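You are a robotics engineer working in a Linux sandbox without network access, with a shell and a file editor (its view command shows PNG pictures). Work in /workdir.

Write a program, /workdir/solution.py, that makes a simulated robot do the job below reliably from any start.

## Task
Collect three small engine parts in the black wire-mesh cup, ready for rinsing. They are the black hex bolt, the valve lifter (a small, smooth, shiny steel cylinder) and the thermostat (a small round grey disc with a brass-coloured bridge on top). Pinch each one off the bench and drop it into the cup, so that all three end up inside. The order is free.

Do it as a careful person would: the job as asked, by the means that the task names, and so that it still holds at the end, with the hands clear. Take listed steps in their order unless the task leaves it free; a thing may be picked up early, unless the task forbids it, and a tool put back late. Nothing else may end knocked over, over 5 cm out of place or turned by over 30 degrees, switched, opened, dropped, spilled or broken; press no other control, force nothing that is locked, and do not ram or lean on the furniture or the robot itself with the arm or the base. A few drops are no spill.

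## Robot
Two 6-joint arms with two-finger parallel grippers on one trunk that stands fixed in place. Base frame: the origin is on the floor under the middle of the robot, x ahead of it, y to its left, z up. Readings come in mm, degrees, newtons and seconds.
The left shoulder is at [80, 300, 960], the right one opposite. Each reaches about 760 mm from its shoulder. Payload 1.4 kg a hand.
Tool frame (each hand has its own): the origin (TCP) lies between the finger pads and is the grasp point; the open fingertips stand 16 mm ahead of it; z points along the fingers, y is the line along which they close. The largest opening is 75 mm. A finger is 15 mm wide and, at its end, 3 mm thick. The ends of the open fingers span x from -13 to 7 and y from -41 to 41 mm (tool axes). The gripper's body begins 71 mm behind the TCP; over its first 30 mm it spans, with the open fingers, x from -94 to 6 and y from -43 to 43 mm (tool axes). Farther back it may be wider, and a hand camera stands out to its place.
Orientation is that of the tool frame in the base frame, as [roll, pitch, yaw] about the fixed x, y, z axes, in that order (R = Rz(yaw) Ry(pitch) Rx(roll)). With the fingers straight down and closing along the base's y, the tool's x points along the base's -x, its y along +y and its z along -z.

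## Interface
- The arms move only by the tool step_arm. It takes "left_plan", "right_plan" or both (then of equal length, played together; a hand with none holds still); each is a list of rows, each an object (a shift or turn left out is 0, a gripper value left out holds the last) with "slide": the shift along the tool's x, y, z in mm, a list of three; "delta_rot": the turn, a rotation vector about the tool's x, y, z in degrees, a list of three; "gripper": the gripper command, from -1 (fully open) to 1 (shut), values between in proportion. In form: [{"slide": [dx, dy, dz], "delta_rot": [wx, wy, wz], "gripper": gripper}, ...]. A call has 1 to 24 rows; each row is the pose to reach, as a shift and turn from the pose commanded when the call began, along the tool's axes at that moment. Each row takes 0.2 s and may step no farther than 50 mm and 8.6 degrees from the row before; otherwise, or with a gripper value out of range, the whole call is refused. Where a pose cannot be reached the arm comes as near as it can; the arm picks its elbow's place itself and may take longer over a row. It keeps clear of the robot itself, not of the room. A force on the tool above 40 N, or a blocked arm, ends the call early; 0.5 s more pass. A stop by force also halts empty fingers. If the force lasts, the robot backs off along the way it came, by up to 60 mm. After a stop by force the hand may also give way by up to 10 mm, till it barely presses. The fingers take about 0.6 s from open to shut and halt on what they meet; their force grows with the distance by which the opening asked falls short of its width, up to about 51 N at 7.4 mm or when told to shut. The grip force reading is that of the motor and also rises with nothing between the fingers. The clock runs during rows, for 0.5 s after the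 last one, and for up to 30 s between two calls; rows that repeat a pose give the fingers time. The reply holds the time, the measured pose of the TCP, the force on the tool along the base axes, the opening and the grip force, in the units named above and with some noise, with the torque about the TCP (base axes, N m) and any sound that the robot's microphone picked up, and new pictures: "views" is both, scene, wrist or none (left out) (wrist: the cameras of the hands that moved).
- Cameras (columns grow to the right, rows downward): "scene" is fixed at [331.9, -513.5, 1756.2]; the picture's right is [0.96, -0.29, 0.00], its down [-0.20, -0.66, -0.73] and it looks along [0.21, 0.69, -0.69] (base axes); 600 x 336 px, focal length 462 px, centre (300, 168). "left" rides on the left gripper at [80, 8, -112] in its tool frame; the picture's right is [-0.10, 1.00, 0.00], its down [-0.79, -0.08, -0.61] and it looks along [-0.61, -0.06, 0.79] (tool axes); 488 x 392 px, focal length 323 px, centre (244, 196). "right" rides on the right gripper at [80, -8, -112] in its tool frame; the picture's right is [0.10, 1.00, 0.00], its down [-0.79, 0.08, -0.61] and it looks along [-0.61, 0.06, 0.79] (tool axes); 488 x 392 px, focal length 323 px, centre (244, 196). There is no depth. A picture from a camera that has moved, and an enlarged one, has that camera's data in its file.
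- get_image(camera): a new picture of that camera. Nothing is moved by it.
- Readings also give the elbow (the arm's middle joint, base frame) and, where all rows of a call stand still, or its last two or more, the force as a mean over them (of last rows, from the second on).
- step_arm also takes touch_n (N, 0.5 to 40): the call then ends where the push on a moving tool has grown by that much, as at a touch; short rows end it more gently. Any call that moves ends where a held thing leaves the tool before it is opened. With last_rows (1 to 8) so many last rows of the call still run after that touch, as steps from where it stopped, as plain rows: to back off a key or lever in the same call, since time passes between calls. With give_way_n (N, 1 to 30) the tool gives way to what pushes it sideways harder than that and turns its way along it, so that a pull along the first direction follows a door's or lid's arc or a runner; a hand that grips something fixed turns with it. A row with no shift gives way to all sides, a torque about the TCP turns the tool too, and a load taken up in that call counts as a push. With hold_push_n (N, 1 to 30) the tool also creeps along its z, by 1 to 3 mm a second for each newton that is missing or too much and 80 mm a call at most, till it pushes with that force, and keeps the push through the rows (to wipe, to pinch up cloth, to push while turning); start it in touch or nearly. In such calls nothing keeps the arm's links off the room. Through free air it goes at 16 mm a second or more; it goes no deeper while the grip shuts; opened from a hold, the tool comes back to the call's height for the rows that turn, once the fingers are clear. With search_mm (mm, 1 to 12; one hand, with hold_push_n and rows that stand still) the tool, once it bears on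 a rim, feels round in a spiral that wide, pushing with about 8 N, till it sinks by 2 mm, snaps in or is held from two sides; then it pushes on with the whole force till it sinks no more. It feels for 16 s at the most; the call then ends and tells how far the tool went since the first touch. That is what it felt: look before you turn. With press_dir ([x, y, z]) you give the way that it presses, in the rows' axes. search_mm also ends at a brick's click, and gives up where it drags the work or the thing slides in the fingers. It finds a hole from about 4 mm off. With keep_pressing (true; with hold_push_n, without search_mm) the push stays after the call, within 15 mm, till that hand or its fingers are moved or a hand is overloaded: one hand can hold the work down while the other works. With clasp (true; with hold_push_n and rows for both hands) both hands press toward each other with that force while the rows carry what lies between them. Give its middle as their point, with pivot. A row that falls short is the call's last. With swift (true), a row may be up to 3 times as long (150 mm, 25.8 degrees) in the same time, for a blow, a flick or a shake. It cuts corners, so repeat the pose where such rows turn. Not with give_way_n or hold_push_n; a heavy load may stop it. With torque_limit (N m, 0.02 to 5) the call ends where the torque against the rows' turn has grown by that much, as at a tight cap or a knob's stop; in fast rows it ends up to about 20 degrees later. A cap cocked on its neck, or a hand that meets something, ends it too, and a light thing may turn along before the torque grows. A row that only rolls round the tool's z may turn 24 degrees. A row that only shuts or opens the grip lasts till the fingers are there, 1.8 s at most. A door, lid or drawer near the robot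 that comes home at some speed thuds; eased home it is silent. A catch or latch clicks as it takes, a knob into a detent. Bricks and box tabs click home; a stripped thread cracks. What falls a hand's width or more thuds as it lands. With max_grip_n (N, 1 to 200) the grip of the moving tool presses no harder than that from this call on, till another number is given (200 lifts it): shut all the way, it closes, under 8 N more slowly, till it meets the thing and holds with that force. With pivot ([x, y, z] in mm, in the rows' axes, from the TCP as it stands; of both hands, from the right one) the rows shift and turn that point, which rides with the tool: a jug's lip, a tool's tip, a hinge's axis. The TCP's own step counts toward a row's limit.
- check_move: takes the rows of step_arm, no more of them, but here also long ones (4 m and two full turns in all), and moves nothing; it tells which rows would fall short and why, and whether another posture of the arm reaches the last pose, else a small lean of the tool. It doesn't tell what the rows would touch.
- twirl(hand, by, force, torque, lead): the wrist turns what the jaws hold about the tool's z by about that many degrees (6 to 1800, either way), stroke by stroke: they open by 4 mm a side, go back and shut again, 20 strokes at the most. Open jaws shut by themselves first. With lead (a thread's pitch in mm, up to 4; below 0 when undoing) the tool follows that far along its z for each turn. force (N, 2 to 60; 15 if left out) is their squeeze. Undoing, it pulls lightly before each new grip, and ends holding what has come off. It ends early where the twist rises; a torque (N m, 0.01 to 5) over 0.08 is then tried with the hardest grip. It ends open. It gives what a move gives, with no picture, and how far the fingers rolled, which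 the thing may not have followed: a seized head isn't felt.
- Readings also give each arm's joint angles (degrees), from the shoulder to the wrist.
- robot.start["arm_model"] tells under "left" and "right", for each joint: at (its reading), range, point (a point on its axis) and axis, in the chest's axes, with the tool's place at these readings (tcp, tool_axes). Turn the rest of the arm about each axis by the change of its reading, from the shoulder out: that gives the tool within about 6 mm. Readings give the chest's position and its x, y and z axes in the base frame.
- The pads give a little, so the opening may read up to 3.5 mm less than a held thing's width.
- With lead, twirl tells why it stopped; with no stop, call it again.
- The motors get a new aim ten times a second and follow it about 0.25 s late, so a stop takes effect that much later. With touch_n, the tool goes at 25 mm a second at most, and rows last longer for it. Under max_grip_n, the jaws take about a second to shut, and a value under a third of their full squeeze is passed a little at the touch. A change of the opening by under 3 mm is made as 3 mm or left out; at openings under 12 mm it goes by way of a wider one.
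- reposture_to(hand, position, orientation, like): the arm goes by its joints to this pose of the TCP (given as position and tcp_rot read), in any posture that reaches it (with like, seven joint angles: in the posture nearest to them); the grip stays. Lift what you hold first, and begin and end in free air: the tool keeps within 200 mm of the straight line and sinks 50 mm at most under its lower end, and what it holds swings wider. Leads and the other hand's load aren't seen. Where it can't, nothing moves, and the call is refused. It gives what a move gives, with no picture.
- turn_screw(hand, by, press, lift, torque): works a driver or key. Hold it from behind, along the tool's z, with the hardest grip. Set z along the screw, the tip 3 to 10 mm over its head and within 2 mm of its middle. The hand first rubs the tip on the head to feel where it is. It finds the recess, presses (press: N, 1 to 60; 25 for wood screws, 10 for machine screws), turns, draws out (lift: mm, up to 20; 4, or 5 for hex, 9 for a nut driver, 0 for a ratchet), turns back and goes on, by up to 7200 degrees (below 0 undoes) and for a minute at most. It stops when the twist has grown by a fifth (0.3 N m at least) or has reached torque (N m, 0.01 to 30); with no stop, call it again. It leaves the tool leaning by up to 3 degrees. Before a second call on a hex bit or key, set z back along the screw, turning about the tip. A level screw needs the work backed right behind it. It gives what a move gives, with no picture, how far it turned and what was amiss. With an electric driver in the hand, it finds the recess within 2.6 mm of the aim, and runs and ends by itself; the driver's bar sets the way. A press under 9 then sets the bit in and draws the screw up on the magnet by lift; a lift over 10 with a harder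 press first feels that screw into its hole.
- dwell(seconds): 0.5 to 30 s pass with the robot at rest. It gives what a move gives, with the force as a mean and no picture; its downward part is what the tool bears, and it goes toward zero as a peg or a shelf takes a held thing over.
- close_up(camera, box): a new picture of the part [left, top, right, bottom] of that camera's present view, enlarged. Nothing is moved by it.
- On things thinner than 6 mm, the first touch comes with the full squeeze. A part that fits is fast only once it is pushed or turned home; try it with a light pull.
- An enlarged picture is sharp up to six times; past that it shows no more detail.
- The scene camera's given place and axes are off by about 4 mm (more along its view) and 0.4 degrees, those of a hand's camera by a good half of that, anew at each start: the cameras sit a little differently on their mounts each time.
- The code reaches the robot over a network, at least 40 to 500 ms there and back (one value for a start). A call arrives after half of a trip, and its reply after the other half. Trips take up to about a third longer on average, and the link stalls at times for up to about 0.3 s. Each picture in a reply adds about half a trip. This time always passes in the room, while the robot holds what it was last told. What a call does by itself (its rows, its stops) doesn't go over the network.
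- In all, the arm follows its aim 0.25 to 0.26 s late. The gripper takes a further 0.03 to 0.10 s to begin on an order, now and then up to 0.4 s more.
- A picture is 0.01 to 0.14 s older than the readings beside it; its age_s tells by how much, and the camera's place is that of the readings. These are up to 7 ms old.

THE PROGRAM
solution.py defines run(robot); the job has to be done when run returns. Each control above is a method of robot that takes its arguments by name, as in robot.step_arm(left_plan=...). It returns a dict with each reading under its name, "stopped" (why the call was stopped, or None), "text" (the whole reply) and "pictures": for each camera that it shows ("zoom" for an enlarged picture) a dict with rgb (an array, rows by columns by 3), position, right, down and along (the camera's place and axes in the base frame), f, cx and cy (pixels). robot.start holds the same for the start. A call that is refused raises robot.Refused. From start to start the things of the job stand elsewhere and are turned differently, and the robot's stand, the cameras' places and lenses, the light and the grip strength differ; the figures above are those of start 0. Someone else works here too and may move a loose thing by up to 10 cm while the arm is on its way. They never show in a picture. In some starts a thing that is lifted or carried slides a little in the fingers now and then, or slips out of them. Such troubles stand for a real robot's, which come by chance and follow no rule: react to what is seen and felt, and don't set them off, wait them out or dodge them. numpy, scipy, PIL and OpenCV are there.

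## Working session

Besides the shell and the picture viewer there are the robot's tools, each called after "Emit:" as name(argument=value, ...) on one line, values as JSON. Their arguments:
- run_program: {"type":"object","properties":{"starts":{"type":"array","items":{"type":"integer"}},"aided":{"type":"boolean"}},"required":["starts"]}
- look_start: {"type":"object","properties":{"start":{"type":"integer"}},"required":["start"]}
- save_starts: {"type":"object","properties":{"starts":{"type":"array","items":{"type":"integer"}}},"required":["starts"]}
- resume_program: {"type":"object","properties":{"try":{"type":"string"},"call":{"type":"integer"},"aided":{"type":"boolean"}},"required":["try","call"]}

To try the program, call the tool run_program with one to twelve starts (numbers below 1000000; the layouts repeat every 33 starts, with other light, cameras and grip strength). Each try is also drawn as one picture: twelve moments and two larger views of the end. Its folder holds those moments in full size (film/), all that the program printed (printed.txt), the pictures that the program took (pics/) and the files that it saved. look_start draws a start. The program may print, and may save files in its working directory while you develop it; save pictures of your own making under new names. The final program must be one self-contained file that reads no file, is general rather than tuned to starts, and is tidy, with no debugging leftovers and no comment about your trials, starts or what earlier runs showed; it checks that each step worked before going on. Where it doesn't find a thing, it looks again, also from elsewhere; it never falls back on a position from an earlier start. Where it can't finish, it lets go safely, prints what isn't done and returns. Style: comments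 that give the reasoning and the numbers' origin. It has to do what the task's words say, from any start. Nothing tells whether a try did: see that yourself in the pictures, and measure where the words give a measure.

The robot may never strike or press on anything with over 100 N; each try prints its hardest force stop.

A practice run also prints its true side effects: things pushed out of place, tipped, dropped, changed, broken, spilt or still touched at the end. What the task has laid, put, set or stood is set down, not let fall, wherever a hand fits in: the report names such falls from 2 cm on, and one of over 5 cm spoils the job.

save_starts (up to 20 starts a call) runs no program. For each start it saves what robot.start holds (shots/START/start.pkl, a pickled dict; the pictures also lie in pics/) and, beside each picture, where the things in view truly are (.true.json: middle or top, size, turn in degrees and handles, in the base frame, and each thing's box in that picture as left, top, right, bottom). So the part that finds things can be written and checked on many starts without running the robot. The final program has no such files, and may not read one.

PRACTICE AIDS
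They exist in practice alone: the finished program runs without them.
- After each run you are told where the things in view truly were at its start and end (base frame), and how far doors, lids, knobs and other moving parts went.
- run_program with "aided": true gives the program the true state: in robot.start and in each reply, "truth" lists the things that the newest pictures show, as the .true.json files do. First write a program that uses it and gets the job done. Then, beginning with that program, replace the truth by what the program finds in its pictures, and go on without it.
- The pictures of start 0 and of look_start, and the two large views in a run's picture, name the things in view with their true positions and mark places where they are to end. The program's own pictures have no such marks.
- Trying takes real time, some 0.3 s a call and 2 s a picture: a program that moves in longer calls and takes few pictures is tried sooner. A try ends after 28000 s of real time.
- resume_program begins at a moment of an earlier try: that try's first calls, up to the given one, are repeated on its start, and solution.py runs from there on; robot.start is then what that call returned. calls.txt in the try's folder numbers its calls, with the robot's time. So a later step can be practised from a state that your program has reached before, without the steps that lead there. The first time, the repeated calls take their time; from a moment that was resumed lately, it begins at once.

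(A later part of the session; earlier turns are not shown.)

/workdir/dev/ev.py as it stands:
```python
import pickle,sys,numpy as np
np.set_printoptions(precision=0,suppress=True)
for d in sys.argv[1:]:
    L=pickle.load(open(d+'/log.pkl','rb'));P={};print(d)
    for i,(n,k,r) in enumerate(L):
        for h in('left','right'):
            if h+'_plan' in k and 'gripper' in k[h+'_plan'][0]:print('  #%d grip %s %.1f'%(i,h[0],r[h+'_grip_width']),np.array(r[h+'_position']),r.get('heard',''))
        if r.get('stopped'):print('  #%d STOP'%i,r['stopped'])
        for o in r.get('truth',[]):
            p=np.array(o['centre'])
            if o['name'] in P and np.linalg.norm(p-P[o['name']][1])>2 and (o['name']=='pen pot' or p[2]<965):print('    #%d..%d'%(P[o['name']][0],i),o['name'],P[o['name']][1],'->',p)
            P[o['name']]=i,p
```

```bash
cd /workdir && python3 dev/ev.py runs/016_start30[146]; awk '/PICK right thermostat/{f=1} f' runs/016_start301/trace.txt | cut -c1-190 | grep -v "^.\{9,11\} *drive l"
```

```text
runs/016_start301
  #56 grip l 20.1 [575. 218. 940.] 
  #66 grip l 45.3 [ 712.  110. 1051.] thud
    #65..66 pen pot [713. 114. 954.] -> [718. 116. 954.]
    #65..66 gummed valve lifter [ 713.  113. 1024.] -> [716. 101. 920.]
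  #81 grip r 52.4 [ 624. -148.  928.] 
    #80..81 thermostat [ 619. -152.  915.] -> [ 619. -150.  916.]
    #81..82 thermostat [ 619. -150.  916.] -> [ 597. -156.  962.]
  #96 grip r 75.0 [ 666.  134. 1040.] thud
    #95..96 pen pot [718. 116. 954.] -> [720. 114. 954.]
    #95..96 thermostat [ 672.  136. 1019.] -> [670. 160. 923.]
  #100 grip l 75.0 [ 126.  642. 1134.] 
  #112 grip l 10.5 [605.  38. 937.] 
    #111..112 hex bolt [600.  35. 915.] -> [602.  33. 915.]
    #112..113 hex bolt [602.  33. 915.] -> [591.  55. 951.]
  #121 grip l 35.6 [ 699.  120. 1048.] 
    #120..121 hex bolt [ 724.  110. 1030.] -> [719. 117. 929.]
    #120..121 gummed valve lifter [716. 101. 920.] -> [719.  97. 920.]
runs/016_start304
  #50 grip r 52.6 [ 547. -183.  927.] 
    #49..50 thermostat [ 546. -193.  910.] -> [ 545. -191.  910.]
    #50..51 thermostat [ 545. -191.  910.] -> [ 531. -194.  956.]
  #60 grip r 74.7 [ 679.   76. 1038.] 
    #59..60 pen pot [694.  69. 948.] -> [703.  77. 948.]
    #59..60 thermostat [ 699.   75. 1012.] -> [698.  82. 914.]
  #64 grip l 48.0 [ 118.  630. 1132.] 
  #71 grip l 75.0 [ 573.  167. 1022.] 
  #77 grip l 10.6 [545. 129. 919.] 
    #76..77 hex bolt [549. 127. 909.] -> [546. 126. 909.]
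    #77..78 hex bolt [546. 126. 909.] -> [541. 137. 953.]
  #87 grip l 35.5 [ 693.   79. 1030.] 
    #86..87 hex bolt [ 705.   74. 1025.] -> [719.  49. 955.]
    #86..87 pen pot [703.  77. 948.] -> [707.  75. 948.]
    #86..87 thermostat [698.  82. 914.] -> [704.  84. 916.]
  #91 grip l 74.6 [ 527.   99. 1041.] 
  #100 grip l 19.8 [524. 205. 933.] 
  #111 grip l 44.8 [ 705.   74. 1022.] 
    #110..111 gummed valve lifter [ 709.   75. 1001.] -> [711.  70. 934.]
runs/016_start306
  #56 grip l 20.4 [540.  74. 926.] 
  #66 grip l 45.4 [ 710.  152. 1021.] 
    #65..66 pen pot [718. 158. 941.] -> [735. 163. 941.]
    #65..66 gummed valve lifter [ 717.  156. 1012.] -> [741. 161. 906.]
    #66..67 gummed valve lifter [741. 161. 906.] -> [741. 154. 906.]
  #70 grip l 75.0 [ 570.  147. 1029.] 
  #79 grip l 10.6 [628.  18. 913.] 
    #79..80 hex bolt [640.  18. 902.] -> [617.  29. 942.]
  #89 grip l 35.6 [ 722.  156. 1016.] 
    #88..89 hex bolt [ 738.  161. 1015.] -> [741. 163. 915.]
    #88..89 pen pot [735. 163. 941.] -> [741. 162. 941.]
    #88..89 gummed valve lifter [741. 154. 906.] -> [741. 147. 906.]
  #104 grip r 52.3 [ 625. -200.  918.] 
    #103..104 thermostat [ 621. -198.  902.] -> [ 623. -201.  902.]
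    #104..105 thermostat [ 623. -201.  902.] -> [ 597. -205.  945.]
    #105..106 thermostat [ 597. -205.  945.] -> [565.   0. 939.]
    #106..107 thermostat [565.   0. 939.] -> [566.   0. 910.]
    #107..108 thermostat [566.   0. 910.] -> [568.   1. 902.]
  #109 grip r 75.0 [569.   6. 920.] 
  #118 grip l 74.6 [ 116.  624. 1132.] 
  #127 grip l 51.8 [564.  -5. 919.] 
    #126..127 thermostat [568.   1. 902.] -> [567.  -2. 902.]
    #127..128 thermostat [567.  -2. 902.] -> [548.   8. 945.]
    #131..132 hex bolt [743. 163. 915.] -> [758. 161. 915.]
    #131..132 pen pot [743. 162. 941.] -> [761. 160. 941.]
    #131..132 gummed valve lifter [743. 147. 906.] -> [758. 145. 906.]
  #146 grip l 75.0 [ 756.  154. 1021.] 
    #145..146 hex bolt [758. 161. 915.] -> [760. 160. 915.]
    #145..146 thermostat [ 770.  161. 1004.] -> [752. 166. 934.]
120.3 #69 PICK right thermostat 0
120.3 #69   grip 75.0 -> 75.0 [ 114.2 -625.6 1130.9] 
137.1 #72     drive r 1 to [ 378. -222. 1125.] L29 off [ 1.7  0.4 -5.3] dq [-0.1  0.6  0.4 -0.2 -0.   0.5] w 75.0
139.8 #73     drive r 1 to [ 605. -152.  977.] L42 off [-1.4  0.8 -2.8] dq [ 0.1  0.2  0.1  0.3 -0.1  0.1] w 75.0
139.8 #74 look 13 right cup 0.56 cup 0.57 cup 0.63 cup 0.54 pump 0.56 pump 0.50 pump 0.48 pump 0.42 ther 0.13 ther 0.48 ther 0.32 ther 0.41 bolt 0.75 bolt 0.30 bolt 0.82 bolt 0.24 seen ['cup
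139.8 #74   seek thermostat FOUND [ 616.5 -149.7  924.9] 0 0.86@616,-149/0 0.46@615,-150/52 0.39@635,-145/0 cpu 60
139.8 #74 SETBACK in confirm the thermostat is not where it was
139.8 #74 SETBACK in pick the thermostat is not where it was
139.8 #74 RECOVER
139.8 #74   grip 45 -> 45.3 [ 124.5  629.8 1125.2] 
139.8 #74 RECOVER
139.8 #74   grip 75.0 -> 75.0 [ 606.  -151.3  973.7] 
152.6 #75     drive r 1 to [ 603. -152. 1017.] L46 off [ 1.2  1.3 -1. ] dq [ 0.   0.4 -0.4  0.   0.4 -0.3] w 75.0
152.6 #75 PICK right thermostat 0
152.6 #75   grip 75.0 -> 75.0 [ 604.4 -150.7 1015.6] 
154.6 #76     drive r 1 to [ 577. -160.  988.] L33 off [ 0.  -0.7 -0.5] dq [-0.  -0.1  0.3 -0.2 -0.1  0.1] w 75.0
154.6 #77 look 14 right cup 0.63 cup 0.41 cup 0.42 cup 0.61 pump 0.55 pump 0.52 pump 0.29 pump 0.28 bolt 0.72 bolt 0.72 bolt 0.78 bolt 0.67 ther 0.72 ther 0.73 ther 0.72 ther 0.73 seen ['cup
154.6 #77   confirmed thermostat [ 617.8 -149.1  923.9]
156.8 #78     drive r 1 to [ 599. -154.  953.] L33 off [-0.7 -0.7  2.6] dq [-0.  -0.4  0.1  0.1 -0.   0.1] w 75.0
156.8 #79 look 15 right ther 0.78 ther 0.79 ther 0.57 ther 0.77 seen ['ther'] lvl 904.9 err [-0.   0.3 -0.   0.6  0.3  0.  -1.6 -1.4 -0.7]
156.8 #79   confirmed thermostat [ 618.  -148.8  924. ]
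158.7 #80     drive r 1 to [ 618. -149.  924.] L33 off [-0.3  0.1 -1.1] dq [ 0.  -0.   0.3 -0.2 -0.1 -0.1] w 75.0
160.4 #81   grip 0 -> 52.4 [ 619.1 -149.1  923.4] 
162.5 #82     drive r 2 to [ 599. -154.  977.] L36 off [-1.7 -0.2 -7.1] dq [ 0.   0.7 -0.1  0.6 -0.1  0. ] w 52.4
162.5 #82 DROP
162.5 #82 INSPECT
164.3 #83     drive r 1 to [ 610.  -91. 1035.] L56 off [-2.3 -0.4 -3.5] dq [-0.  -0.   0.3  0.5  0.1  0.2] w 52.4
164.3 #84 look 16 right cup 0.61 cup 0.59 cup 0.64 cup 0.28 pump 0.52 pump 0.50 pump 0.35 pump 0.50 seen ['cup', 'pump'] lvl 904.4 err [ 0.1  0.4  0.1  0.5  0.3  0.3 -2.1 -1.6 -0.5]
164.3 #84   confirmed cup [714.3 121.9 954. ]
167.3 #85     drive r 1 to [ 692.  107. 1115.] L101 off [-0.4  0.  -4. ] dq [ 0.1 -0.3  0.7  0.5 -0.5 -0.2] w 52.4
169.2 #86     drive r 1 to [ 700.  113. 1057.] L96 off [-0.6  1.   1.6] dq [ 0.   0.2 -0.6  0.3  0.3 -0.3] w 52.4
169.2 #87 look 17 right  seen [] lvl 904.4 err [ 0.1  0.4  0.1  0.5  0.3  0.3 -2.1 -1.6 -0.5]
171.9 #88     drive r 1 to [ 692.  107. 1115.] L101 off [ 1.3  1.  -8.7] dq [-0.1  0.5  0.4 -0.2  0.3  0.1] w 52.4
171.9 #88 INSPECT
174.5 #89     drive r 1 to [ 609.  -92. 1034.] L56 off [ 2.5 -1.5  1.8] dq [-0.2  0.2 -0.4 -0.2 -0.2 -0.1] w 52.4
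174.5 #90 look 18 right cup 0.64 cup 0.63 cup 0.62 cup 0.46 pump 0.52 pump 0.46 pump 0.48 pump 0.36 seen ['cup', 'pump'] lvl 904.2 err [ 0.1  0.5  0.1  0.4  0.3  0.6 -2.6 -1.8 -0.5]
174.5 #90   confirmed cup [715.1 121.  954. ]
177.8 #91     drive r 1 to [ 656.  130. 1082.] L91 off [ 0.4 -1.5 -3.6] dq [-0.1  0.1 -0.2  1.1 -0.1  0.4] w 52.4
179.6 #92     drive r 1 to [ 661.  134. 1029.] L87 off [-1.   0.7  5.2] dq [ 0.1 -0.5  0.4 -0.5  0.   0. ] w 52.4
179.6 #93 look 19 right cup 0.34 cup 0.34 cup 0.39 cup 0.35 seen [] lvl 904.2 err [ 0.1  0.5  0.1  0.4  0.3  0.6 -2.6 -1.8 -0.5]
179.6 #94 look 20 right cup 0.25 cup 0.27 cup 0.25 cup 0.43 seen [] lvl 904.2 err [ 0.1  0.5  0.1  0.4  0.3  0.6 -2.6 -1.8 -0.5]
181.5 #95     drive r 1 to [ 662.  134. 1025.] L87 off [ 0.3 -0.3  2.9] dq [-0.  -0.2  0.3 -0.6  0.  -0.3] w 52.4
182.8 #96   grip 75.0 -> 75.0 [ 662.   134.3 1030.3] thud
185.0 #97     drive r 1 to [ 656.  129. 1087.] L92 off [0.2 1.2 3.5] dq [ 0.1  0.3 -0.7 -0.3 -0.1 -0.2] w 75.0
185.0 #97 INSPECT
187.4 #98     drive r 1 to [ 536.   44. 1034.] L50 off [2.8 2.2 5.9] dq [-0.1  0.2 -1.1 -0.3  0.4 -0.1] w 75.0
187.4 #99 look 21 right cup 0.16 cup 0.17 cup 0.18 cup 0.17 gear 0.47 gear 0.63 gear 0.63 gear 0.62 head 0.81 head 0.81 head 0.81 head 0.81 seen ['gear', 'head'] lvl 903.0 err [ 0.3  0.7  0.
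187.4 #99   seek cup FOUND [716.2 117.1 952.7] 0 0.74@716,117/0 0.71@715,116/0 0.23@651,141/0 cpu 65
187.4 #99 SETBACK in confirm the cup is not where it was
187.4 #99 SETBACK in inspect the cup is not where it was
187.4 #99 SETBACK in drop the cup is not where it was
187.4 #99 RECOVER
187.4 #99   grip 45 -> 45.3 [ 127.   630.8 1123.7] 
187.4 #99 RECOVER
187.4 #99   grip 75.0 -> 75.0 [ 537.9   46.5 1038.5] 
187.4 #99 PICK left bolt 0
189.9 #100   grip 75.0 -> 75.0 [ 126.4  631.  1124.2] 
192.6 #101     drive r 1 to [ 324. -109. 1125.] L29 off [ 0.6 -0.5  3.4] dq [-0.2 -0.8  0.4 -0.8  0.2 -0.3] w 75.0
197.8 #102     drive r 1 to [ 114. -627. 1125.] L29 off [ 0.9  0.2 -3.5] dq [ 0.3  0.4  0.2  0.2 -0.3  0.2] w 75.0
205.6 #105 look 22 left pump 0.57 pump 0.39 pump 0.41 pump 0.37 bolt 0.04 bolt 0.17 bolt 0.22 bolt 0.04 seen ['pump'] lvl 903.0 err [-0.7  0.8  0.1  3.6  3.8 -1.9  7.6  0.5  0.9]
205.6 #105   seek bolt FOUND [598.1  37.9 910.4] 93.5 0.84@598,37/93 0.47@461,9/93 0.42@462,-31/93 cpu 69
205.6 #105 SETBACK in confirm the bolt is not where it was
205.6 #105 SETBACK in pick the bolt is not where it was
205.6 #105 RECOVER
205.6 #105   grip 75.0 -> 75.0 [546.2  44.3 970.6] 
210.9 #106 RECOVER
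210.9 #106   grip 75.0 -> 75.0 [ 115.6 -625.7 1121.6] 
210.9 #106 PICK left bolt 0
210.9 #106   grip 75.0 -> 75.0 [ 544.8   43.7 1011. ] 
212.6 #108 look 23 left pump 0.54 pump 0.36 pump 0.35 pump 0.36 bolt 0.88 bolt 0.88 bolt 0.88 bolt 0.88 seen ['pump', 'bolt'] lvl 903.5 err [-0.7  0.7  0.1  3.7  3.7 -1.9  7.4  0.7  0.7]
212.6 #108   confirmed bolt [600.6  40.5 911.3]
214.6 #110 look 24 left bolt 0.86 bolt 0.87 bolt 0.86 bolt 0.87 seen ['bolt'] lvl 903.5 err [-0.7  0.7  0.1  3.6  3.7 -1.9  7.5  0.6  0.7]
214.6 #110   confirmed bolt [599.9  40.1 911.4]
218.0 #112   grip 0 -> 10.5 [600.5  44.6 919.6] 
219.9 #113 DROP
219.9 #113 INSPECT
222.5 #115 look 25 left pump 0.72 pump 0.46 pump 0.66 pump 0.37 cup 0.66 cup 0.69 cup 0.66 cup 0.38 seen ['pump', 'cup'] lvl 903.6 err [-0.6  0.7  0.1  3.6  3.8 -1.9  7.6  0.6  0.6]
222.5 #115   confirmed cup [715.3 117.7 953.3]
227.2 #118 look 26 left cup 0.84 cup 0.85 cup 0.71 cup 0.90 seen ['cup'] lvl 903.6 err [-0.7  0.7 -0.   3.8  3.9 -2.   8.   0.6  0.5]
227.2 #119 look 27 left cup 0.89 cup 0.86 cup 0.63 cup 0.62 seen ['cup'] lvl 903.6 err [-0.7  0.7 -0.   3.8  3.9 -2.   8.   0.6  0.5]
230.6 #121   grip 36 -> 35.6 [ 706.2  122.  1024.7] 
232.7 #122 INSPECT
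235.4 #124 look 28 left pump 0.64 pump 0.64 pump 0.64 pump 0.63 cup 0.61 cup 0.62 cup 0.36 cup 0.58 seen ['pump', 'cup'] lvl 903.6 err [-0.7  0.7  0.   3.8  3.8 -2.   7.9  0.8  0.6]
235.4 #124   confirmed cup [715.9 121.  952.7]
235.4 #124   seek bolt no   0.53@719,154/93 0.47@725,-57/93 0.42@739,18/93 cpu 75
246.4 #136 look 29 scene pump 0.72 pump 0.72 pump 0.70 pump 0.70 gear 0.76 gear 0.76 gear 0.77 gear 0.79 head 0.94 head 0.94 head 0.94 head 0.94 cup 0.65 cup 0.67 cup 0.68 cup 0.69 seen ['pu
246.4 #136   seek thermostat no   0.50@668,146/52 0.40@670,155/0 0.30@761,-23/52 cpu 82
246.4 #136   seek bolt no   0.51@723,105/93 0.43@681,105/0 0.40@813,-35/93 cpu 84
246.4 #136   seek lifter no   0.40@692,44/90 0.37@715,141/90 0.37@570,326/180 cpu 87
246.4 #136 end cpu 87 MB 407
```

View /workdir/runs/016_start301/film.png

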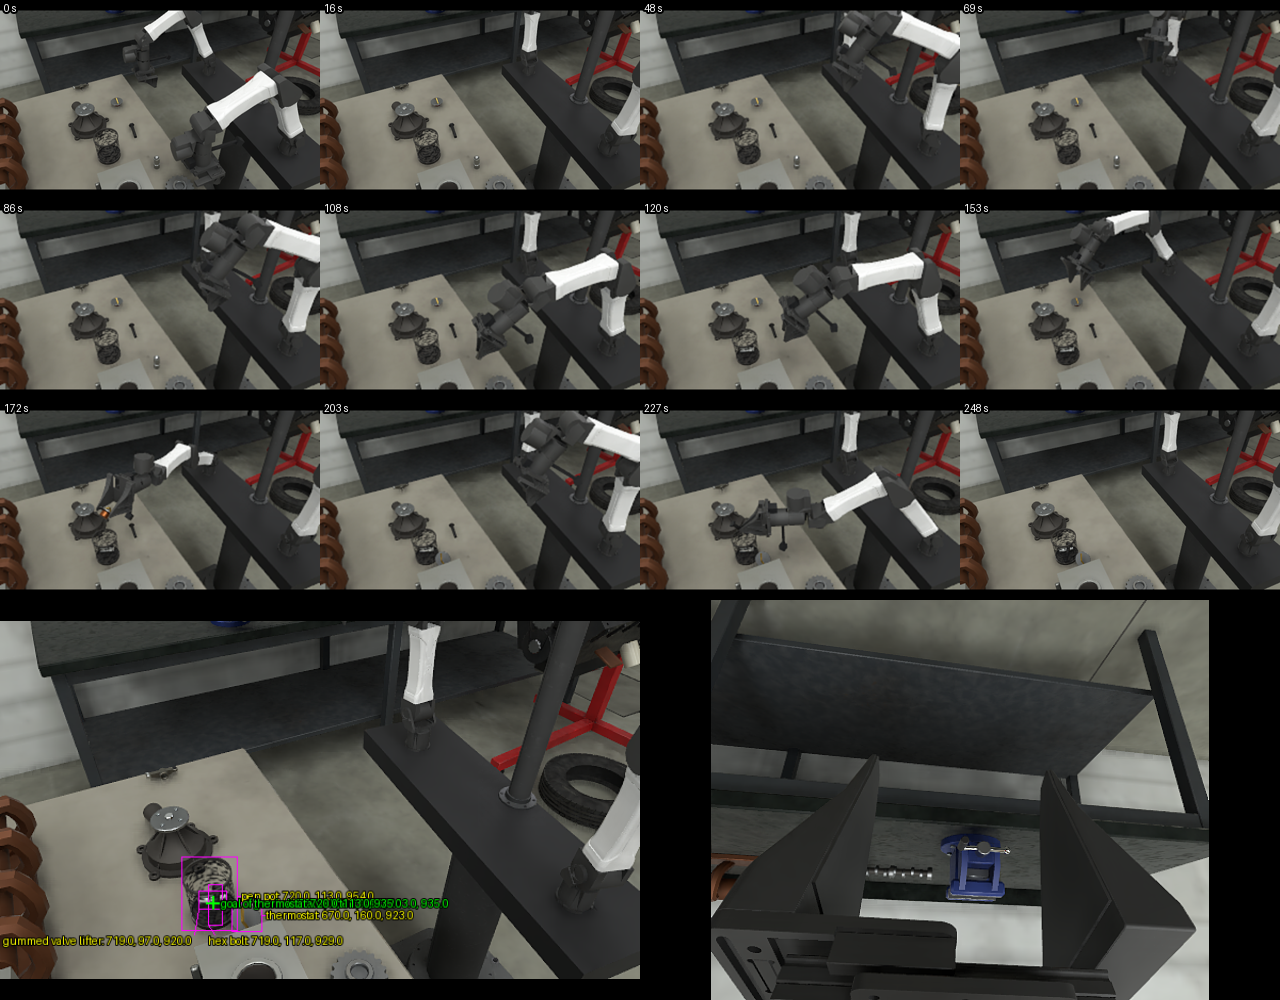

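```bash
cd /workdir && ls src dev && wc -l src/* && cat src/60_job.py
```

```text
dev:
a.png
b.png
base.py
build.sh
cup1.pkl
cup2.pkl
e1.py
e2.py
e3.py
e4.py
e5.py
ed.py
err.pkl
ev.py
fault.py
fitlib.py
fr.py
hook.py
kin0.py
lash.pkl
lib.py
lif.pkl
log.py
mont.py
ov.py
ov0.png
ov12.png
ov18.png
ov6.png
replay.py
search_g.pkl
search_h.pkl
search_s.pkl
src_v1
t1.py
t10.py
t11.py
t12.py
t13.py
t14.py
t15.py
t16.py
t17.py
t18.py
t19.py
t2.py
t20.py
t21.out
t21.py
t22.py
t23.py
t24.py
t25.py
t26.py
t27.py
t28.py
t29.py
t3.py
t30.py
t31.py
t32.py
t33.py
t4.py
t5.py
t6.py
t7.py
t8.py
t9.py
top.py
views.pkl

src:
10_geometry.py
20_shapes.py
25_kinds.py
30_vision.py
40_kinematics.py
45_arm.py
50_planner.py
55_world.py
60_job.py
   46 src/10_geometry.py
   72 src/20_shapes.py
  110 src/25_kinds.py
  258 src/30_vision.py
  124 src/40_kinematics.py
  172 src/45_arm.py
  172 src/50_planner.py
  142 src/55_world.py
  354 src/60_job.py
 1450 total
# ----------------------------------------------------------------------- job

TURNS = 40  # steps in all: an undisturbed job takes 8, and a setback or a relay 3 more
SEARCHES = 4  # so many surveys may be in vain
RELAY_COST = 6.0  # handing a part on is about as risky as a pinch that is 50 degrees askew


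def needed(plan, purpose):
    if plan.q is None:
        raise Setback("no clear pose in reach " + purpose)
    return plan


class Job:
    def __init__(self, robot):
        self.scene, self.arms = Camera(robot, "scene"), [Arm(robot, "left"), Arm(robot, "right")]
        self.world = World([self.scene, *self.arms])
        self.things = self.world.things
        self.dropped = set()  # parts that were let go over the cup
        self.lost = {}  # things that have to be found anew, as they were last known
        self.pinch = NO_PLAN  # how the held part was taken
        self.surveyed, self.in_vain = False, 0

    # Getting about

    def planner(self, arm, held=None):
        return Planner(arm, self.world, held or arm.held)

    def other(self, arm):
        return self.arms[arm is self.arms[0]]

    def holder(self):
        return next((arm for arm in self.arms if arm.held), None)

    def move(self, arm, q):
        if abs(q - arm.posture()).max() > 3:
            arm.drive(self.planner(arm).route(arm.posture(), q), BRISK)

    def lookout(self, arm, swing, lean=29):
        """Drawn in and higher than anything on the bench, the camera sees it from 400 mm outward."""
        return postures(arm.base, arm.base + euler("z", swing) @ [330, 0, 165], tool_axes(swing, lean))[0][0]

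    def park(self, arm):
        """Swung outward, an arm is out of the scene camera's way and the other arm's."""
        if arm.posture()[0] * arm.side < 75:
            self.move(arm, self.lookout(arm, arm.posture()[0]))
        self.move(arm, self.lookout(arm, 80 * arm.side))

    def travel(self, arm, q):
        """One arm works at a time. Wide swings are made drawn in, clear of things that are not known."""
        self.park(self.other(arm))
        if arm.posture()[0] * arm.side > 75:
            self.move(arm, self.lookout(arm, q[0]))
        self.move(arm, q)

    def recover(self, arm):
        """At the start and after a setback: note a lost part, get into free air and regain the command."""
        if arm.held and arm.width < EMPTY:
            self.let_go(arm)
        if not arm.held:
            arm.grip(arm.spread)
        q = arm.posture()
        if not self.world.sightings:  # the hands begin just in front of the bench's edge, and below it
            tcp, axes = arm.pose()
            heights = np.linspace(tcp[2], max(tcp[2], USUAL_BENCH + 100), 3)[1:]
            arm.drive([postures(arm.base, np.r_[tcp[:2], z], axes)[0][0] for z in heights], BRISK)
            arm.drive(self.lookout(arm, q[0]), BRISK)
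        elif self.planner(arm).gaps(q, arm.width)[0] < 2 * EASY_GAP:  # nothing overhangs, so up is always free
            arm.drive(raised(q, HOVER), GENTLE)
        if not arm.anchored:
            arm.anchor()

    # Finding things

    def missing(self):
        accounted = [*self.things, *self.dropped, *(arm.held.name for arm in self.arms if arm.held)]
        return [name for name in ("cup", *PARTS) if name not in accounted]

    def scan(self, camera, tiles):
        """Look, and search the view for all that is not known, large things first."""
        view, _ = self.world.look(camera, tiles)
        for name, kind in KINDS.items():
            if name in self.lost:
                self.refind(camera, view, name, 300)
            elif name in self.missing():
                self.world.seek(camera, view, name, kind.rests if self.in_vain else kind.rests[:1])
            elif not self.surveyed and name not in (*self.things, *PARTS) and "cup" in self.things:
                self.world.seek(camera, view, name, kind.rests, self.things["cup"].place, 450)

    def refind(self, camera, view, name, radius):
        if self.world.seek(camera, view, name, KINDS[name].rests, self.lost[name].place, radius):
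            del self.lost[name]

    def outlooks(self):
        """Arms and postures to look from, ever farther afield, and other ones after a search in vain."""
        for sweep in ((12, -12), (40, -35)):
            for arm, aside in itertools.product(self.arms, sweep):
                known = self.lost.values() or [t for t in self.world.landmarks() if t.name in ("cup", *PARTS)]
                middle = np.mean([thing.place for thing in known] or [[600, 0, 0]], 0)
                swing = bearing(middle - arm.base) + (aside + 7 * self.in_vain) * arm.side
                yield arm, self.lookout(arm, swing, 29 + 8 * (self.in_vain % 2))
            for thing, arm in itertools.product(list(self.lost.values()), self.arms):
                yield arm, self.planner(arm).vantage(thing).q

    def survey(self):
        """Find what is missing: by the scene camera, then from the hands.

        The first time, each hand looks twice in any case. That tells its errors,
        and shows neighbours that the scene camera does not.
        """
        holder = self.holder()
        if holder and self.lost:  # try to spare the load a trip over the floor
            self.travel(holder, needed(self.planner(holder).vantage(*list(self.lost.values())[:1]), "to look").q)
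            self.scan(holder, 2)
        if self.missing():
            for arm in self.arms:
                if not arm.held:
                    self.park(arm)
            self.scan(self.scene, 3)
        if holder and self.missing():
            self.set_down(holder, self.pinch)
            return
        for count, (arm, q) in enumerate(self.outlooks()):
            if not self.missing() and (self.surveyed or count >= 4):
                break
            if q is not None:
                self.travel(arm, q)
                self.scan(arm, 2)
        self.surveyed = self.surveyed or "cup" in self.things
        self.lost.clear()
        if self.missing():
            self.in_vain += 1
            self.world.refuted.clear()
            raise Setback("not found: " + ", ".join(self.missing()))

    def confirm(self, arm, name, tiles=1):
        """Measure a thing with the hand's camera; it has to be where it was thought to be. Gives the view."""
        view, seen = self.world.look(arm, tiles)
        if name not in seen:
            thing = self.things.pop(name)
            self.world.refuted.append(thing)
            if name not in self.dropped:
                self.lost[name] = thing
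                self.refind(arm, view, name, 130)  # someone may have moved it by 100 mm
            raise Setback(f"the {name} is not where it was")
        self.dropped.discard(name)
        return view

    def inspect(self, arm, name, tiles=1):
        self.travel(arm, needed(self.planner(arm).vantage(self.things[name]), f"to see the {name}").q)
        return self.confirm(arm, name, tiles)

    def strays(self, camera, view, names):
        """Those of the dropped parts that seem to lie around the cup instead."""
        return [name for name in names
                if self.world.seek(camera, view, name, KINDS[name].rests, self.things["cup"].place, 250, 0.05)]

    # Choosing

    @staticmethod
    def in_hand(part, tcp, axes):
        """A part in the tool frame after the jaws have centred it and turned it into line."""
        held = part.moved(*into(tcp, axes))
        held.place[1] = 0
        held.tilt_to(np.array([0, 1.0, 0]), 90)
        return held

    def choose(self, names):
        """The easiest pinch, as (arm, name, least lean)."""
        options = []
        for name, arm in itertools.product(names, self.arms):
            plan = self.planner(arm).grasp(self.things[name])
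            if plan.q is not None:
                held = self.in_hand(self.things[name], *pose_of(arm.base, plan.q))
                drop = self.planner(arm, held).drop(self.things["cup"])
                cost = plan.cost + min(drop.cost / 2, RELAY_COST) + 1.5 * PARTS.index(name)
                options.append((cost, arm, name, drop.q is None))
        if not options:
            self.things.clear()
            self.surveyed, self.in_vain = False, self.in_vain + 1
            raise Setback("no clear pinch for: " + ", ".join(names))
        _, arm, name, hand_on = min(options, key=lambda option: option[0])

        def with_relay(least_lean):
            """A part is set down at the lean at which it was taken, and far spots need much lean."""
            grasp = self.planner(arm).grasp(self.things[name], least_lean=least_lean)
            if grasp.q is None:
                return np.inf
            held = self.in_hand(self.things[name], *pose_of(arm.base, grasp.q))
            return grasp.cost + self.relay(arm, held, grasp).cost

        return arm, name, min((30, 38, 44, 50), key=with_relay) if hand_on else 0

    def spots(self, name):
        """Free places that both arms reach, best first."""
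        spots = grid(range(300, 700, 10), range(-200, 201, 10), [self.world.level])
        inside = self.world.inland(spots)
        room = distance_to([b for t in self.things.values() if t.name != name for b in t.blocks()], spots)
        reach = np.max([np.linalg.norm((spots - base)[:, :2], axis=1) for base in BASES.values()], 0)
        cost = (np.maximum(reach - 540, 0) / 50) ** 2 + (90 / np.maximum(room, 1)) ** 2 + 20 / (np.abs(inside) + 10)
        return [spots[k, :2] for k in np.argsort(cost) if inside[k] > 0 and room[k] > 40 and reach[k] < 670]

    def relay(self, arm, held, pinch):
        """The best way to set a part down where the other arm can pinch it."""
        taker, planner, best, tried = self.other(arm), self.planner(arm, held), NO_PLAN, []
        for spot in self.spots(held.name):
            if len(tried) == 8 or any(np.linalg.norm(spot - other) < 30 for other in tried):
                continue
            tried.append(spot)
            # A lying part has to point toward the arm that takes it.
            facing = arm if held.rest.tilt % 180 == 0 else taker
            plan = planner.set_down(spot, pose_of(arm.base, pinch.q)[1], bearing(spot - facing.base[:2]))
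            if plan.cost < best.cost:
                laid = held.moved(*pose_of(arm.base, plan.q)[::-1])
                cost = plan.cost + self.planner(taker).grasp(laid).cost + 0.2 * len(tried)
                if cost < best.cost:
                    best = plan._replace(cost=cost)
        return best

    # Handling

    def pick(self, arm, name, least_lean):
        def planned(like=None):
            return needed(self.planner(arm).grasp(self.things[name], like, least_lean), f"to pinch the {name}")

        def before(distance):
            return backed_off(arm.base, plan.q, distance)[0][0]

        plan = planned()
        arm.grip(plan.opening)
        self.travel(arm, before(STANDOFFS[0]))
        for standoff in STANDOFFS:
            arm.settle(before(standoff), 6)
            self.confirm(arm, name)
            plan = planned(plan)
            arm.settle(before(standoff), 6)
        if arm.settle(plan.q, 2.5) > 8:
            raise Setback(f"the fingers did not get to the {name}")
        sink = dip(pose_of(arm.base, plan.q)[1], plan.opening - KINDS[name].width)
        if sink > 1:
            arm.drive(raised(plan.q, -sink / DEGREE), GENTLE)
        arm.grip(0)
        part = self.things.pop(name)
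        # A rod that jams askew holds the jaws up to a finger's width farther apart.
        if not EMPTY < arm.width < part.kind.width + 18:
            self.lost[name] = part
            self.world.refuted.append(part)
            raise Setback(f"the pinch missed the {name}")
        arm.held, self.pinch = self.in_hand(part, *arm.pose()), plan
        arm.drive([raised(plan.q, 1.5), raised(before(STANDOFFS[1]), 2.5)], GENTLE)

    def enter(self, arm, insist):
        """Dip the load into the cup. Gives the plan, or None if it insists on seeing the rim and does not.

        Play in the shoulder can leave the hand a centimetre aside, so it looks
        again with the load just over the rim, and once more when it is in.
        """
        self.inspect(arm, "cup")
        plan = needed(self.planner(arm).drop(self.things["cup"]), "over the cup")
        self.travel(arm, raised(plan.q, HOVER))
        load = arm.held.moved(*pose_of(arm.base, plan.q)[::-1])
        depth = self.things["cup"].points()[:, 2].max() + 5 - load.points()[:, 2].min()
        for lift in (max(depth, 0) / DEGREE, 0):
            arm.settle(raised(plan.q, lift), 6)
            if "cup" not in self.world.look(arm)[1] and insist:
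                arm.drive(raised(plan.q, HOVER), GENTLE)
                return None
            better, insist = self.planner(arm).drop(self.things["cup"], plan), False
            plan = plan if better.q is None else better
            if arm.settle(raised(plan.q, lift), 3) > 10:
                raise Setback("the hand did not get over the cup")
        return plan

    def drop(self, arm):
        # The rim is hard to make out edge on. If it does not show, a second look from afar has to do.
        plan = self.enter(arm, insist=True) or self.enter(arm, insist=False)
        load = arm.held.moved(*arm.pose()[::-1])
        if np.hypot(*(load.place - self.things["cup"].place)[:2]) > CUP_MOUTH - 12:
            raise Setback(f"the {load.name} is not over the cup")
        arm.held = None
        self.dropped.add(load.name)
        self.world.unpin("cup")
        arm.grip(plan.opening)
        arm.drive(raised(arm.posture(), HOVER), GENTLE)
        self.strays(arm, self.inspect(arm, "cup"), [load.name])

    def let_go(self, arm):
        """The load is to be sought on the bench under the hand."""
        part, arm.held = arm.held.moved(*arm.pose()[::-1]), None
        part.place[2] = self.world.level + part.rest.height
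        self.lost[part.name] = part

    def set_down(self, arm, plan):
        name, ready = arm.held.name, backed_off(arm.base, plan.q, STANDOFFS[0])[0][0]
        self.travel(arm, raised(plan.q, HOVER))
        arm.settle(raised(plan.q, 1), 5)
        # Aimed 5 mm into the bench, the soft arm rests the part on it with 1 or 2 N.
        arm.drive(raised(plan.q, -0.5), GENTLE / 3)
        self.let_go(arm)
        arm.grip(plan.opening)
        arm.drive(ready, GENTLE)
        self.refind(arm, self.world.look(arm)[0], name, 60)

    def advance(self):
        """Do the one step that the present state calls for. True when the job is done."""
        holder, waiting = self.holder(), [name for name in PARTS if name in self.things]
        unproven = [t for t in self.things.values() if t.name in ("cup", *PARTS) and not self.world.proven(t)]
        if "cup" not in self.things or self.lost or (self.missing() and not (holder or waiting)):
            self.survey()
        elif holder and self.planner(holder).drop(self.things["cup"]).q is not None:
            self.drop(holder)
        elif holder:
            plan = self.relay(holder, holder.held, self.pinch)
            self.set_down(holder, self.pinch if plan.q is None else plan)
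        elif unproven:
            thing = unproven[0]
            self.inspect(min(self.arms, key=lambda arm: self.planner(arm).vantage(thing).cost), thing.name, 2)
        elif waiting:
            self.pick(*self.choose(waiting))
        else:
            for arm in self.arms:
                self.park(arm)
            return not self.strays(self.scene, self.world.look(self.scene, 3)[0], PARTS)
        return False

    def wind_up(self, arm):
        """Put back what the arm holds, and draw it clear."""
        self.recover(arm)
        if arm.held:
            self.set_down(arm, self.pinch)
        self.park(arm)


def run(robot):
    job, upset = Job(robot), True
    for _ in range(TURNS):
        try:
            for arm in job.arms if upset else []:
                job.recover(arm)
            upset = False
            if job.advance():
                print("Done: the three parts were dropped into the cup, and none lies around it.")
                return
        except (Setback, robot.Refused) as trouble:
            print("Setback:", trouble)
            upset = True
        if job.in_vain == SEARCHES:
            break
    for arm in job.arms:
        try:
            job.wind_up(arm)
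        except (Setback, robot.Refused) as trouble:
            print(f"The {arm.name} arm is not clear:", trouble)
    print("Not known to be in the cup:", ", ".join(name for name in PARTS if name not in job.dropped) or "none")
```

```bash
cd /workdir && cat src/55_world.py src/45_arm.py
```

```text
# --------------------------------------------------------------------- world

USUAL_BENCH = 900.0  # a workbench's usual height: a first guess, which the pictures overrule
# Where a camera saw a thing; `eye` and `match` are in that camera's frame.
Sighting = namedtuple("Sighting", "camera read thing eye match")


class World:
    """Where the things are, how high the bench is and how the cameras err, fitted to all sightings."""

    def __init__(self, cameras):
        self.cameras, self.things, self.sightings = cameras, {}, []
        self.refuted = []  # finds that a later look did not bear out
        self.level, self.bench = USUAL_BENCH, None

    def note(self, camera, view, thing, match):
        rotation, shift = into(*camera.pose())
        self.sightings.append(Sighting(camera, camera.read, thing, rotation @ view.eye + shift,
                                       match.moved(rotation, shift)))

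    def landmarks(self):
        """Every thing at every place where it has been seen."""
        return list(dict.fromkeys(s.thing for s in self.sightings))

    def inland(self, points):
        """How far points lie within the known bench. Between things that stand on it there is bench."""
        return -(points[..., :2] @ self.bench[:, :2].T + self.bench[:, 2]).max(-1)

    def proven(self, thing):
        """Whether a thing has been seen from two places, about where it is now."""
        return len({id(s.read) for s in self.sightings
                    if s.thing.rest is thing.rest and np.linalg.norm(s.thing.place - thing.place) < 30}) > 1

    def unpin(self, name):
        """A thing may have shifted a little. Its sightings so far stay behind, with its old place."""
        self.things[name] = self.things[name].moved(np.eye(3), np.zeros(3))
        return self.things[name]

    def adjust(self, camera, view):
        """Refit everything, and carry the camera's newest view along. Gives each sighting's misfit in sigmas.

        An arm's errors explain its hand's place to about 2.5 mm. Only sightings from
        other postures are given that slack, so the fit is tight where the hand
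        is now. Bearings are good to 0.25 degrees, ranges by size to 1.2 %.
        """
        marks, seen = self.landmarks(), self.sightings
        which = [marks.index(s.thing) for s in seen]
        owner = np.array([self.cameras.index(s.camera) for s in seen])
        reads = [np.array([s.read for s in seen if s.camera is c]) for c in self.cameras]
        places = np.array([s.match.place for s in seen])
        lines = places - [s.eye for s in seen]
        ranges, lines = np.linalg.norm(lines, axis=1, keepdims=True), unit(lines)
        fresh = np.array([s.read is camera.read for s in seen])
        across = np.hypot(np.where(fresh, 0.3, 2.5)[:, None], 0.004 * ranges)
        doubts = np.concatenate([c.doubt for c in self.cameras])
        heights = np.array([mark.rest.height for mark in marks])
        cuts = np.cumsum([len(c.doubt) for c in self.cameras] + [1])

        def misfit(x):
            *errors, level, where = np.split(x, cuts)
            off = where.reshape(-1, 3)[which]
            for k in np.unique(owner):
                origins, axes = self.cameras[k].frames(reads[k] + errors[k])
                off[owner == k] = np.einsum("ni,nij->nj", off[owner == k] - origins, axes) - places[owner == k]
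            along = lines * (off * lines).sum(1, keepdims=True)
            return np.r_[((off - along) / across + along / np.hypot(across, 0.012 * ranges)).ravel(),
                         (where[2::3] - level - heights) / 2.5, x[:len(doubts)] / doubts, (level - USUAL_BENCH) / 30]

        guess = np.concatenate([*(c.error for c in self.cameras), [self.level], *(m.place for m in marks)])
        fit = least_squares(misfit, guess, loss="soft_l1", f_scale=2, x_scale="jac", ftol=1e-4, max_nfev=25)
        *errors, (self.level,), where = np.split(fit.x, cuts)
        view.move(*into(*camera.pose()))
        for c, error in zip(self.cameras, errors):
            c.error = error
        for mark, place in zip(marks, where.reshape(-1, 3)):
            mark.place = place
        view.move(*camera.pose()[::-1])
        for s in itertools.compress(seen, fresh):
            s.thing.axes = camera.pose()[1] @ s.match.axes
            s.thing.tilt_to(UP, s.thing.rest.tilt)
        feet = [points[points[:, 2] < points[:, 2].min() + 8, :2] for points in map(Thing.points, marks)]
        self.bench = ConvexHull(np.vstack(feet)).equations
        return np.linalg.norm(fit.fun[:3 * len(seen)].reshape(-1, 3), axis=1)

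    def hidden(self, thing, eye):
        """Whether a thing would be inside or behind one of the others."""
        blocks = [block for other in self.things.values() if other.name != thing.name for block in other.blocks()]
        return distance_to(blocks, np.linspace(thing.place, eye, 200)).min() < 0

    def look(self, camera, tiles=1):
        """Take a view and measure the known things in it. Gives the view and the names of those seen."""
        view, seen = camera.view(tiles), []
        # A hand's camera may point 8 degrees off until it has seen a few things.
        raw = isinstance(camera, Arm) and sum(s.camera is camera for s in self.sightings) < 3
        for thing in self.things.values():
            outline = thing.outline(view.eye)[0]
            shown = view.sees(outline).sum() / max(len(outline), 1)
            if shown < (0.6 if raw else 0.37):
                continue
            reach = 20 + (0.12 if raw else 0.015) * np.linalg.norm(thing.place - view.eye)
            match = follow(view, thing, reach, swung=raw)
            # Half an outline is more easily matched by chance. Just where a thing is known to be, less proof will do.
            expected = self.proven(thing) and np.linalg.norm(match.place - thing.place) < 10
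            if match.score > thing.kind.sure + 0.5 * (1 - shown) ** 2 - 0.1 * expected:
                self.note(camera, view, thing, match)
                seen.append(thing.name)
        if seen:
            misfits = self.adjust(camera, view)
            shifted = [k for k in range(-len(seen), 0) if misfits[k] > 2]
            for k in shifted:
                self.sightings[k] = self.sightings[k]._replace(thing=self.unpin(seen[k]))
            if shifted:
                self.adjust(camera, view)
        return view, seen

    def seek(self, camera, view, name, rests, near=None, radius=None, extra=0.0):
        """Search a view for a thing, near a place or wherever the arms can get to, and take it in.

        `extra` is the further support that is asked of an unlikely find.
        """
        def wanted(place, slack):
            if near is not None:
                return np.hypot(*(place - near)[:2]) < radius + slack
            return place[0] > 200 - slack and any(np.hypot(*(place - b)[:2]) < 860 + slack for b in BASES.values())

        best, proof = None, KINDS[name].sure + extra
        for rest in rests:
            for rough in search(view, name, rest, self.level, wanted):
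                match = align(view, rough, 0.7)
                # A look-alike of another size fits only by floating off the bench.
                grounded = abs(match.place[2] - rough.place[2]) < 8 + 0.03 * (view.eye[2] - rough.place[2])
                refuted = sum(t.rest is rest and np.linalg.norm(t.place - rough.place) < 15 for t in self.refuted)
                score = support(view, match, 0.6) - 0.08 * refuted - 0.03 * KINDS[name].rests.index(rest)
                if score > proof and grounded and not self.hidden(match, view.eye):
                    best, proof = match, score
        if best:
            self.things[name] = best
            self.note(camera, view, best, best)
            self.adjust(camera, view)
        return best


# ---------------------------------------------------------- cameras and arms


class Camera:
    """A camera whose frame follows from some readings; the truth is `error` more than they say."""

    doubt = np.array([5, 5, 5, 0.4, 0.4, 0.4])  # as given for the scene camera, in mm and degrees

    def __init__(self, robot, name):
        self.robot, self.name = robot, name
        self.read = np.r_[robot.start["pictures"][name]["position"], 0, 0, 0]
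        self.error = np.zeros(len(self.doubt))

    def frames(self, readings):
        return readings[:, :3], turn(readings[:, 3:])

    def pose(self):
        origins, axes = self.frames((self.read + self.error)[None])
        return origins[0], axes[0]

    def covers(self):
        """Convex things that ride in front of the camera, as points in its frame."""
        return []

    def corrected(self, picture):
        view, (origins, axes) = View(picture), self.frames(self.read[None])
        view.move(*into(origins[0], axes[0]))
        for points in self.covers():
            view.cover(points)
        view.move(*self.pose()[::-1])
        return view

    def zoom(self, box):
        return self.robot.close_up(camera=self.name, box=[int(v) for v in box])["pictures"]["zoom"]

    def view(self, tiles=1):
        """The whole field, put together from tiles x tiles enlarged pictures if more detail is wanted."""
        whole = self.robot.get_image(camera=self.name)["pictures"][self.name]
        if tiles == 1:
            return self.corrected(whole)
        height, width = np.array(whole["rgb"].shape[:2]) // tiles
        pictures, pieces = [], []
        for top, left in grid(np.arange(tiles) * height, np.arange(tiles) * width).astype(int):
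            pictures.append(self.zoom([left, top, left + width, top + height]))
            # Each tile is exposed by itself; steps at the seams would pass for edges.
            wanted = whole["rgb"][top:top + height, left:left + width].mean((0, 1))
            pieces.append(pictures[-1]["rgb"] * np.float32((wanted + 1) / (pictures[-1]["rgb"].mean((0, 1)) + 1)))
        rows = [np.hstack(pieces[k:k + tiles]) for k in range(0, len(pieces), tiles)]
        return self.corrected({**pictures[0], "rgb": np.vstack(rows)})


FRICTION = np.array([0.2, 0.7, 0.3, 0.26, 0.28, 0.28])  # degrees by which each joint stays behind its command
BRISK, GENTLE = 40, 14  # mm a row
WIDEST, EMPTY = 75.0, 1.5  # mm; jaws that read less than EMPTY hold nothing


class Arm(Camera):
    """An arm, with its camera. Its readings are six joints and its base; postures given to it are true ones."""

    # Most of the given 2 to 6 degrees arise in the wrist, and the hand is most out in reach.
    doubt = np.array([0.5, 0.6, 0.5, 1.8, 1.8, 1.8, 8, 3, 3])

    def __init__(self, robot, hand):
        super().__init__(robot, hand)
        self.side = np.sign(BASES[hand][1])
        self.signs = np.array([-self.side, 1, 1, 1, self.side, -self.side])
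        self.held = None  # the part in the fingers, in the tool frame
        self.spread = WIDEST  # how far the fingers were last opened
        self.sag = np.zeros(6)  # what weight adds to the friction; learnt on the way
        self.note(robot.start)
        self.mount = into(*self.pose())
        self.lose_command()

    def frames(self, readings):
        return frames(readings[:, 6:], readings[:, :6])[:2]

    @property
    def base(self):
        return self.read[6:] + self.error[6:]

    def posture(self):
        return self.read[:6] + self.error[:6]

    def covers(self):
        finger = np.array([[x, self.width / 2 + y, z] for z, back, thick in ((18, -7, 5), (-58, -94, 34))
                           for x in (8, back) for y in (-2, thick)])
        hand = [finger, finger * [1, -1, 1], grid([-94, 8], [-72, 72], [-58, -80])]
        return hand + ([self.held.points()] if self.held else [])

    def own_view(self):
        """What the camera can see, in the tool frame."""
        view = View(self.robot.start["pictures"][self.name])
        view.move(*self.mount)
        for points in self.covers():
            view.cover(points)
        return view

    def note(self, reply):
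        # Of the seven angles read, the third is no real joint and the sixth is 90 when straight.
        joints = np.delete(reply[self.name + "_joint angles"], 2) - [0, 0, 0, 0, 90, 0]
        self.read = np.r_[joints * self.signs, BASES[self.name]]
        self.width = reply[self.name + "_grip_width"]

    def lose_command(self):
        """Rows count from the commanded pose, which no reading tells; it is near the measured one."""
        self.command, self.way, self.anchored = self.read[:6], np.zeros(6), False

    def anchor(self):
        """Command the present pose outright, so that it is known exactly."""
        tcp, axes = pose_of(BASES[self.name], self.command)
        joints = np.insert(self.command * self.signs + [0, 0, 0, 0, 90, 0], 2, 0)
        self.note(self.robot.reposture_to(
            hand=self.name, position=tcp.tolist(), like=joints.tolist(),
            orientation=Rotation.from_matrix(axes).as_euler("xyz", degrees=True).tolist()))
        self.anchored = True

    def step(self, rows):
        reply = self.robot.step_arm(**{self.name + "_plan": rows})
        self.note(reply)
        # Friction and sag leave the hand up to 30 mm from its command; more means that it is held back.
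        held_back = np.linalg.norm(np.diff(frames(self.base, [self.command, self.read[:6]])[0], axis=0)) > 45
        if reply["stopped"] or held_back:
            self.lose_command()
            raise Setback(reply["stopped"] or f"the {self.name} arm is held back")
        if any("out of reach" in key for key in reply):  # the robot then alters its command
            self.anchor()
        if self.held and self.width < EMPTY:
            raise Setback(f"the {self.held.name} has left the fingers")

    def grip(self, opening):
        self.spread = opening or self.spread
        if opening == 0 or abs(opening - self.width) > 3:
            self.step([{"gripper": float(1 - 2 * min(opening, WIDEST) / WIDEST)}] * 2)

    def drive(self, path, pace):
        """Move through postures in straight joint lines, leading each joint by its friction and sag."""
        here, commands = self.read[:6], [self.command]
        for goal in np.atleast_2d(path) - self.error[:6]:
            self.way = np.clip(self.way + (goal - here) / 0.4, -1, 1)  # friction builds up over 0.4 degrees
            aim = np.clip(goal + self.way * FRICTION + self.sag, LOWEST - 2, HIGHEST + 2)
            commands += self.stages(commands[-1], aim, pace)
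            here = goal
        for part in np.array_split(commands[1:], (len(commands) + 22) // 24):
            rotation, shift = into(*pose_of(self.base, self.command))
            self.command = part[-1]
            self.step([{"slide": (rotation @ tcp + shift).tolist(), "delta_rot": rotvec(rotation @ axes).tolist()}
                       for tcp, axes in zip(*frames(self.base, part)[:2])])
        # Where a joint sticks is partly chance, so only a part of what is left over is taken for sag.
        self.sag = np.clip(self.sag + 0.4 * (here - self.read[:6]), -1.5, 1.5)

    def stages(self, start, goal, pace):
        """Commands after start up to goal, easing in and out, within the pace and a row's 8.6 degrees."""
        for count in itertools.count(2):
            share = np.linspace(0, 1, count + 1)[:, None]
            q = start + (goal - start) * (share - 0.06 * np.sin(2 * np.pi * share))
            tcp, axes = frames(self.base, q)[:2]
            if (np.linalg.norm(np.diff(tcp, axis=0), axis=1).max() < pace
                    and np.linalg.norm(rotvec(axes[:-1].transpose(0, 2, 1) @ axes[1:]), axis=1).max() < 8.2):
                return list(q[1:])

    def settle(self, q, within):
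        """Move gently until the TCP is within so many mm of a posture's; gives what is left.

        Height counts less: the shoulder sticks and slips by some 4 mm, and a pinch forgives that.
        """
        for tries in itertools.count():
            miss = np.linalg.norm((self.pose()[0] - pose_of(self.base, q)[0]) * [1, 1, 0.4])
            if tries == 4 or (miss < within and abs(q - self.posture()).max() < 2):
                return miss
            self.drive(q, GENTLE)
```

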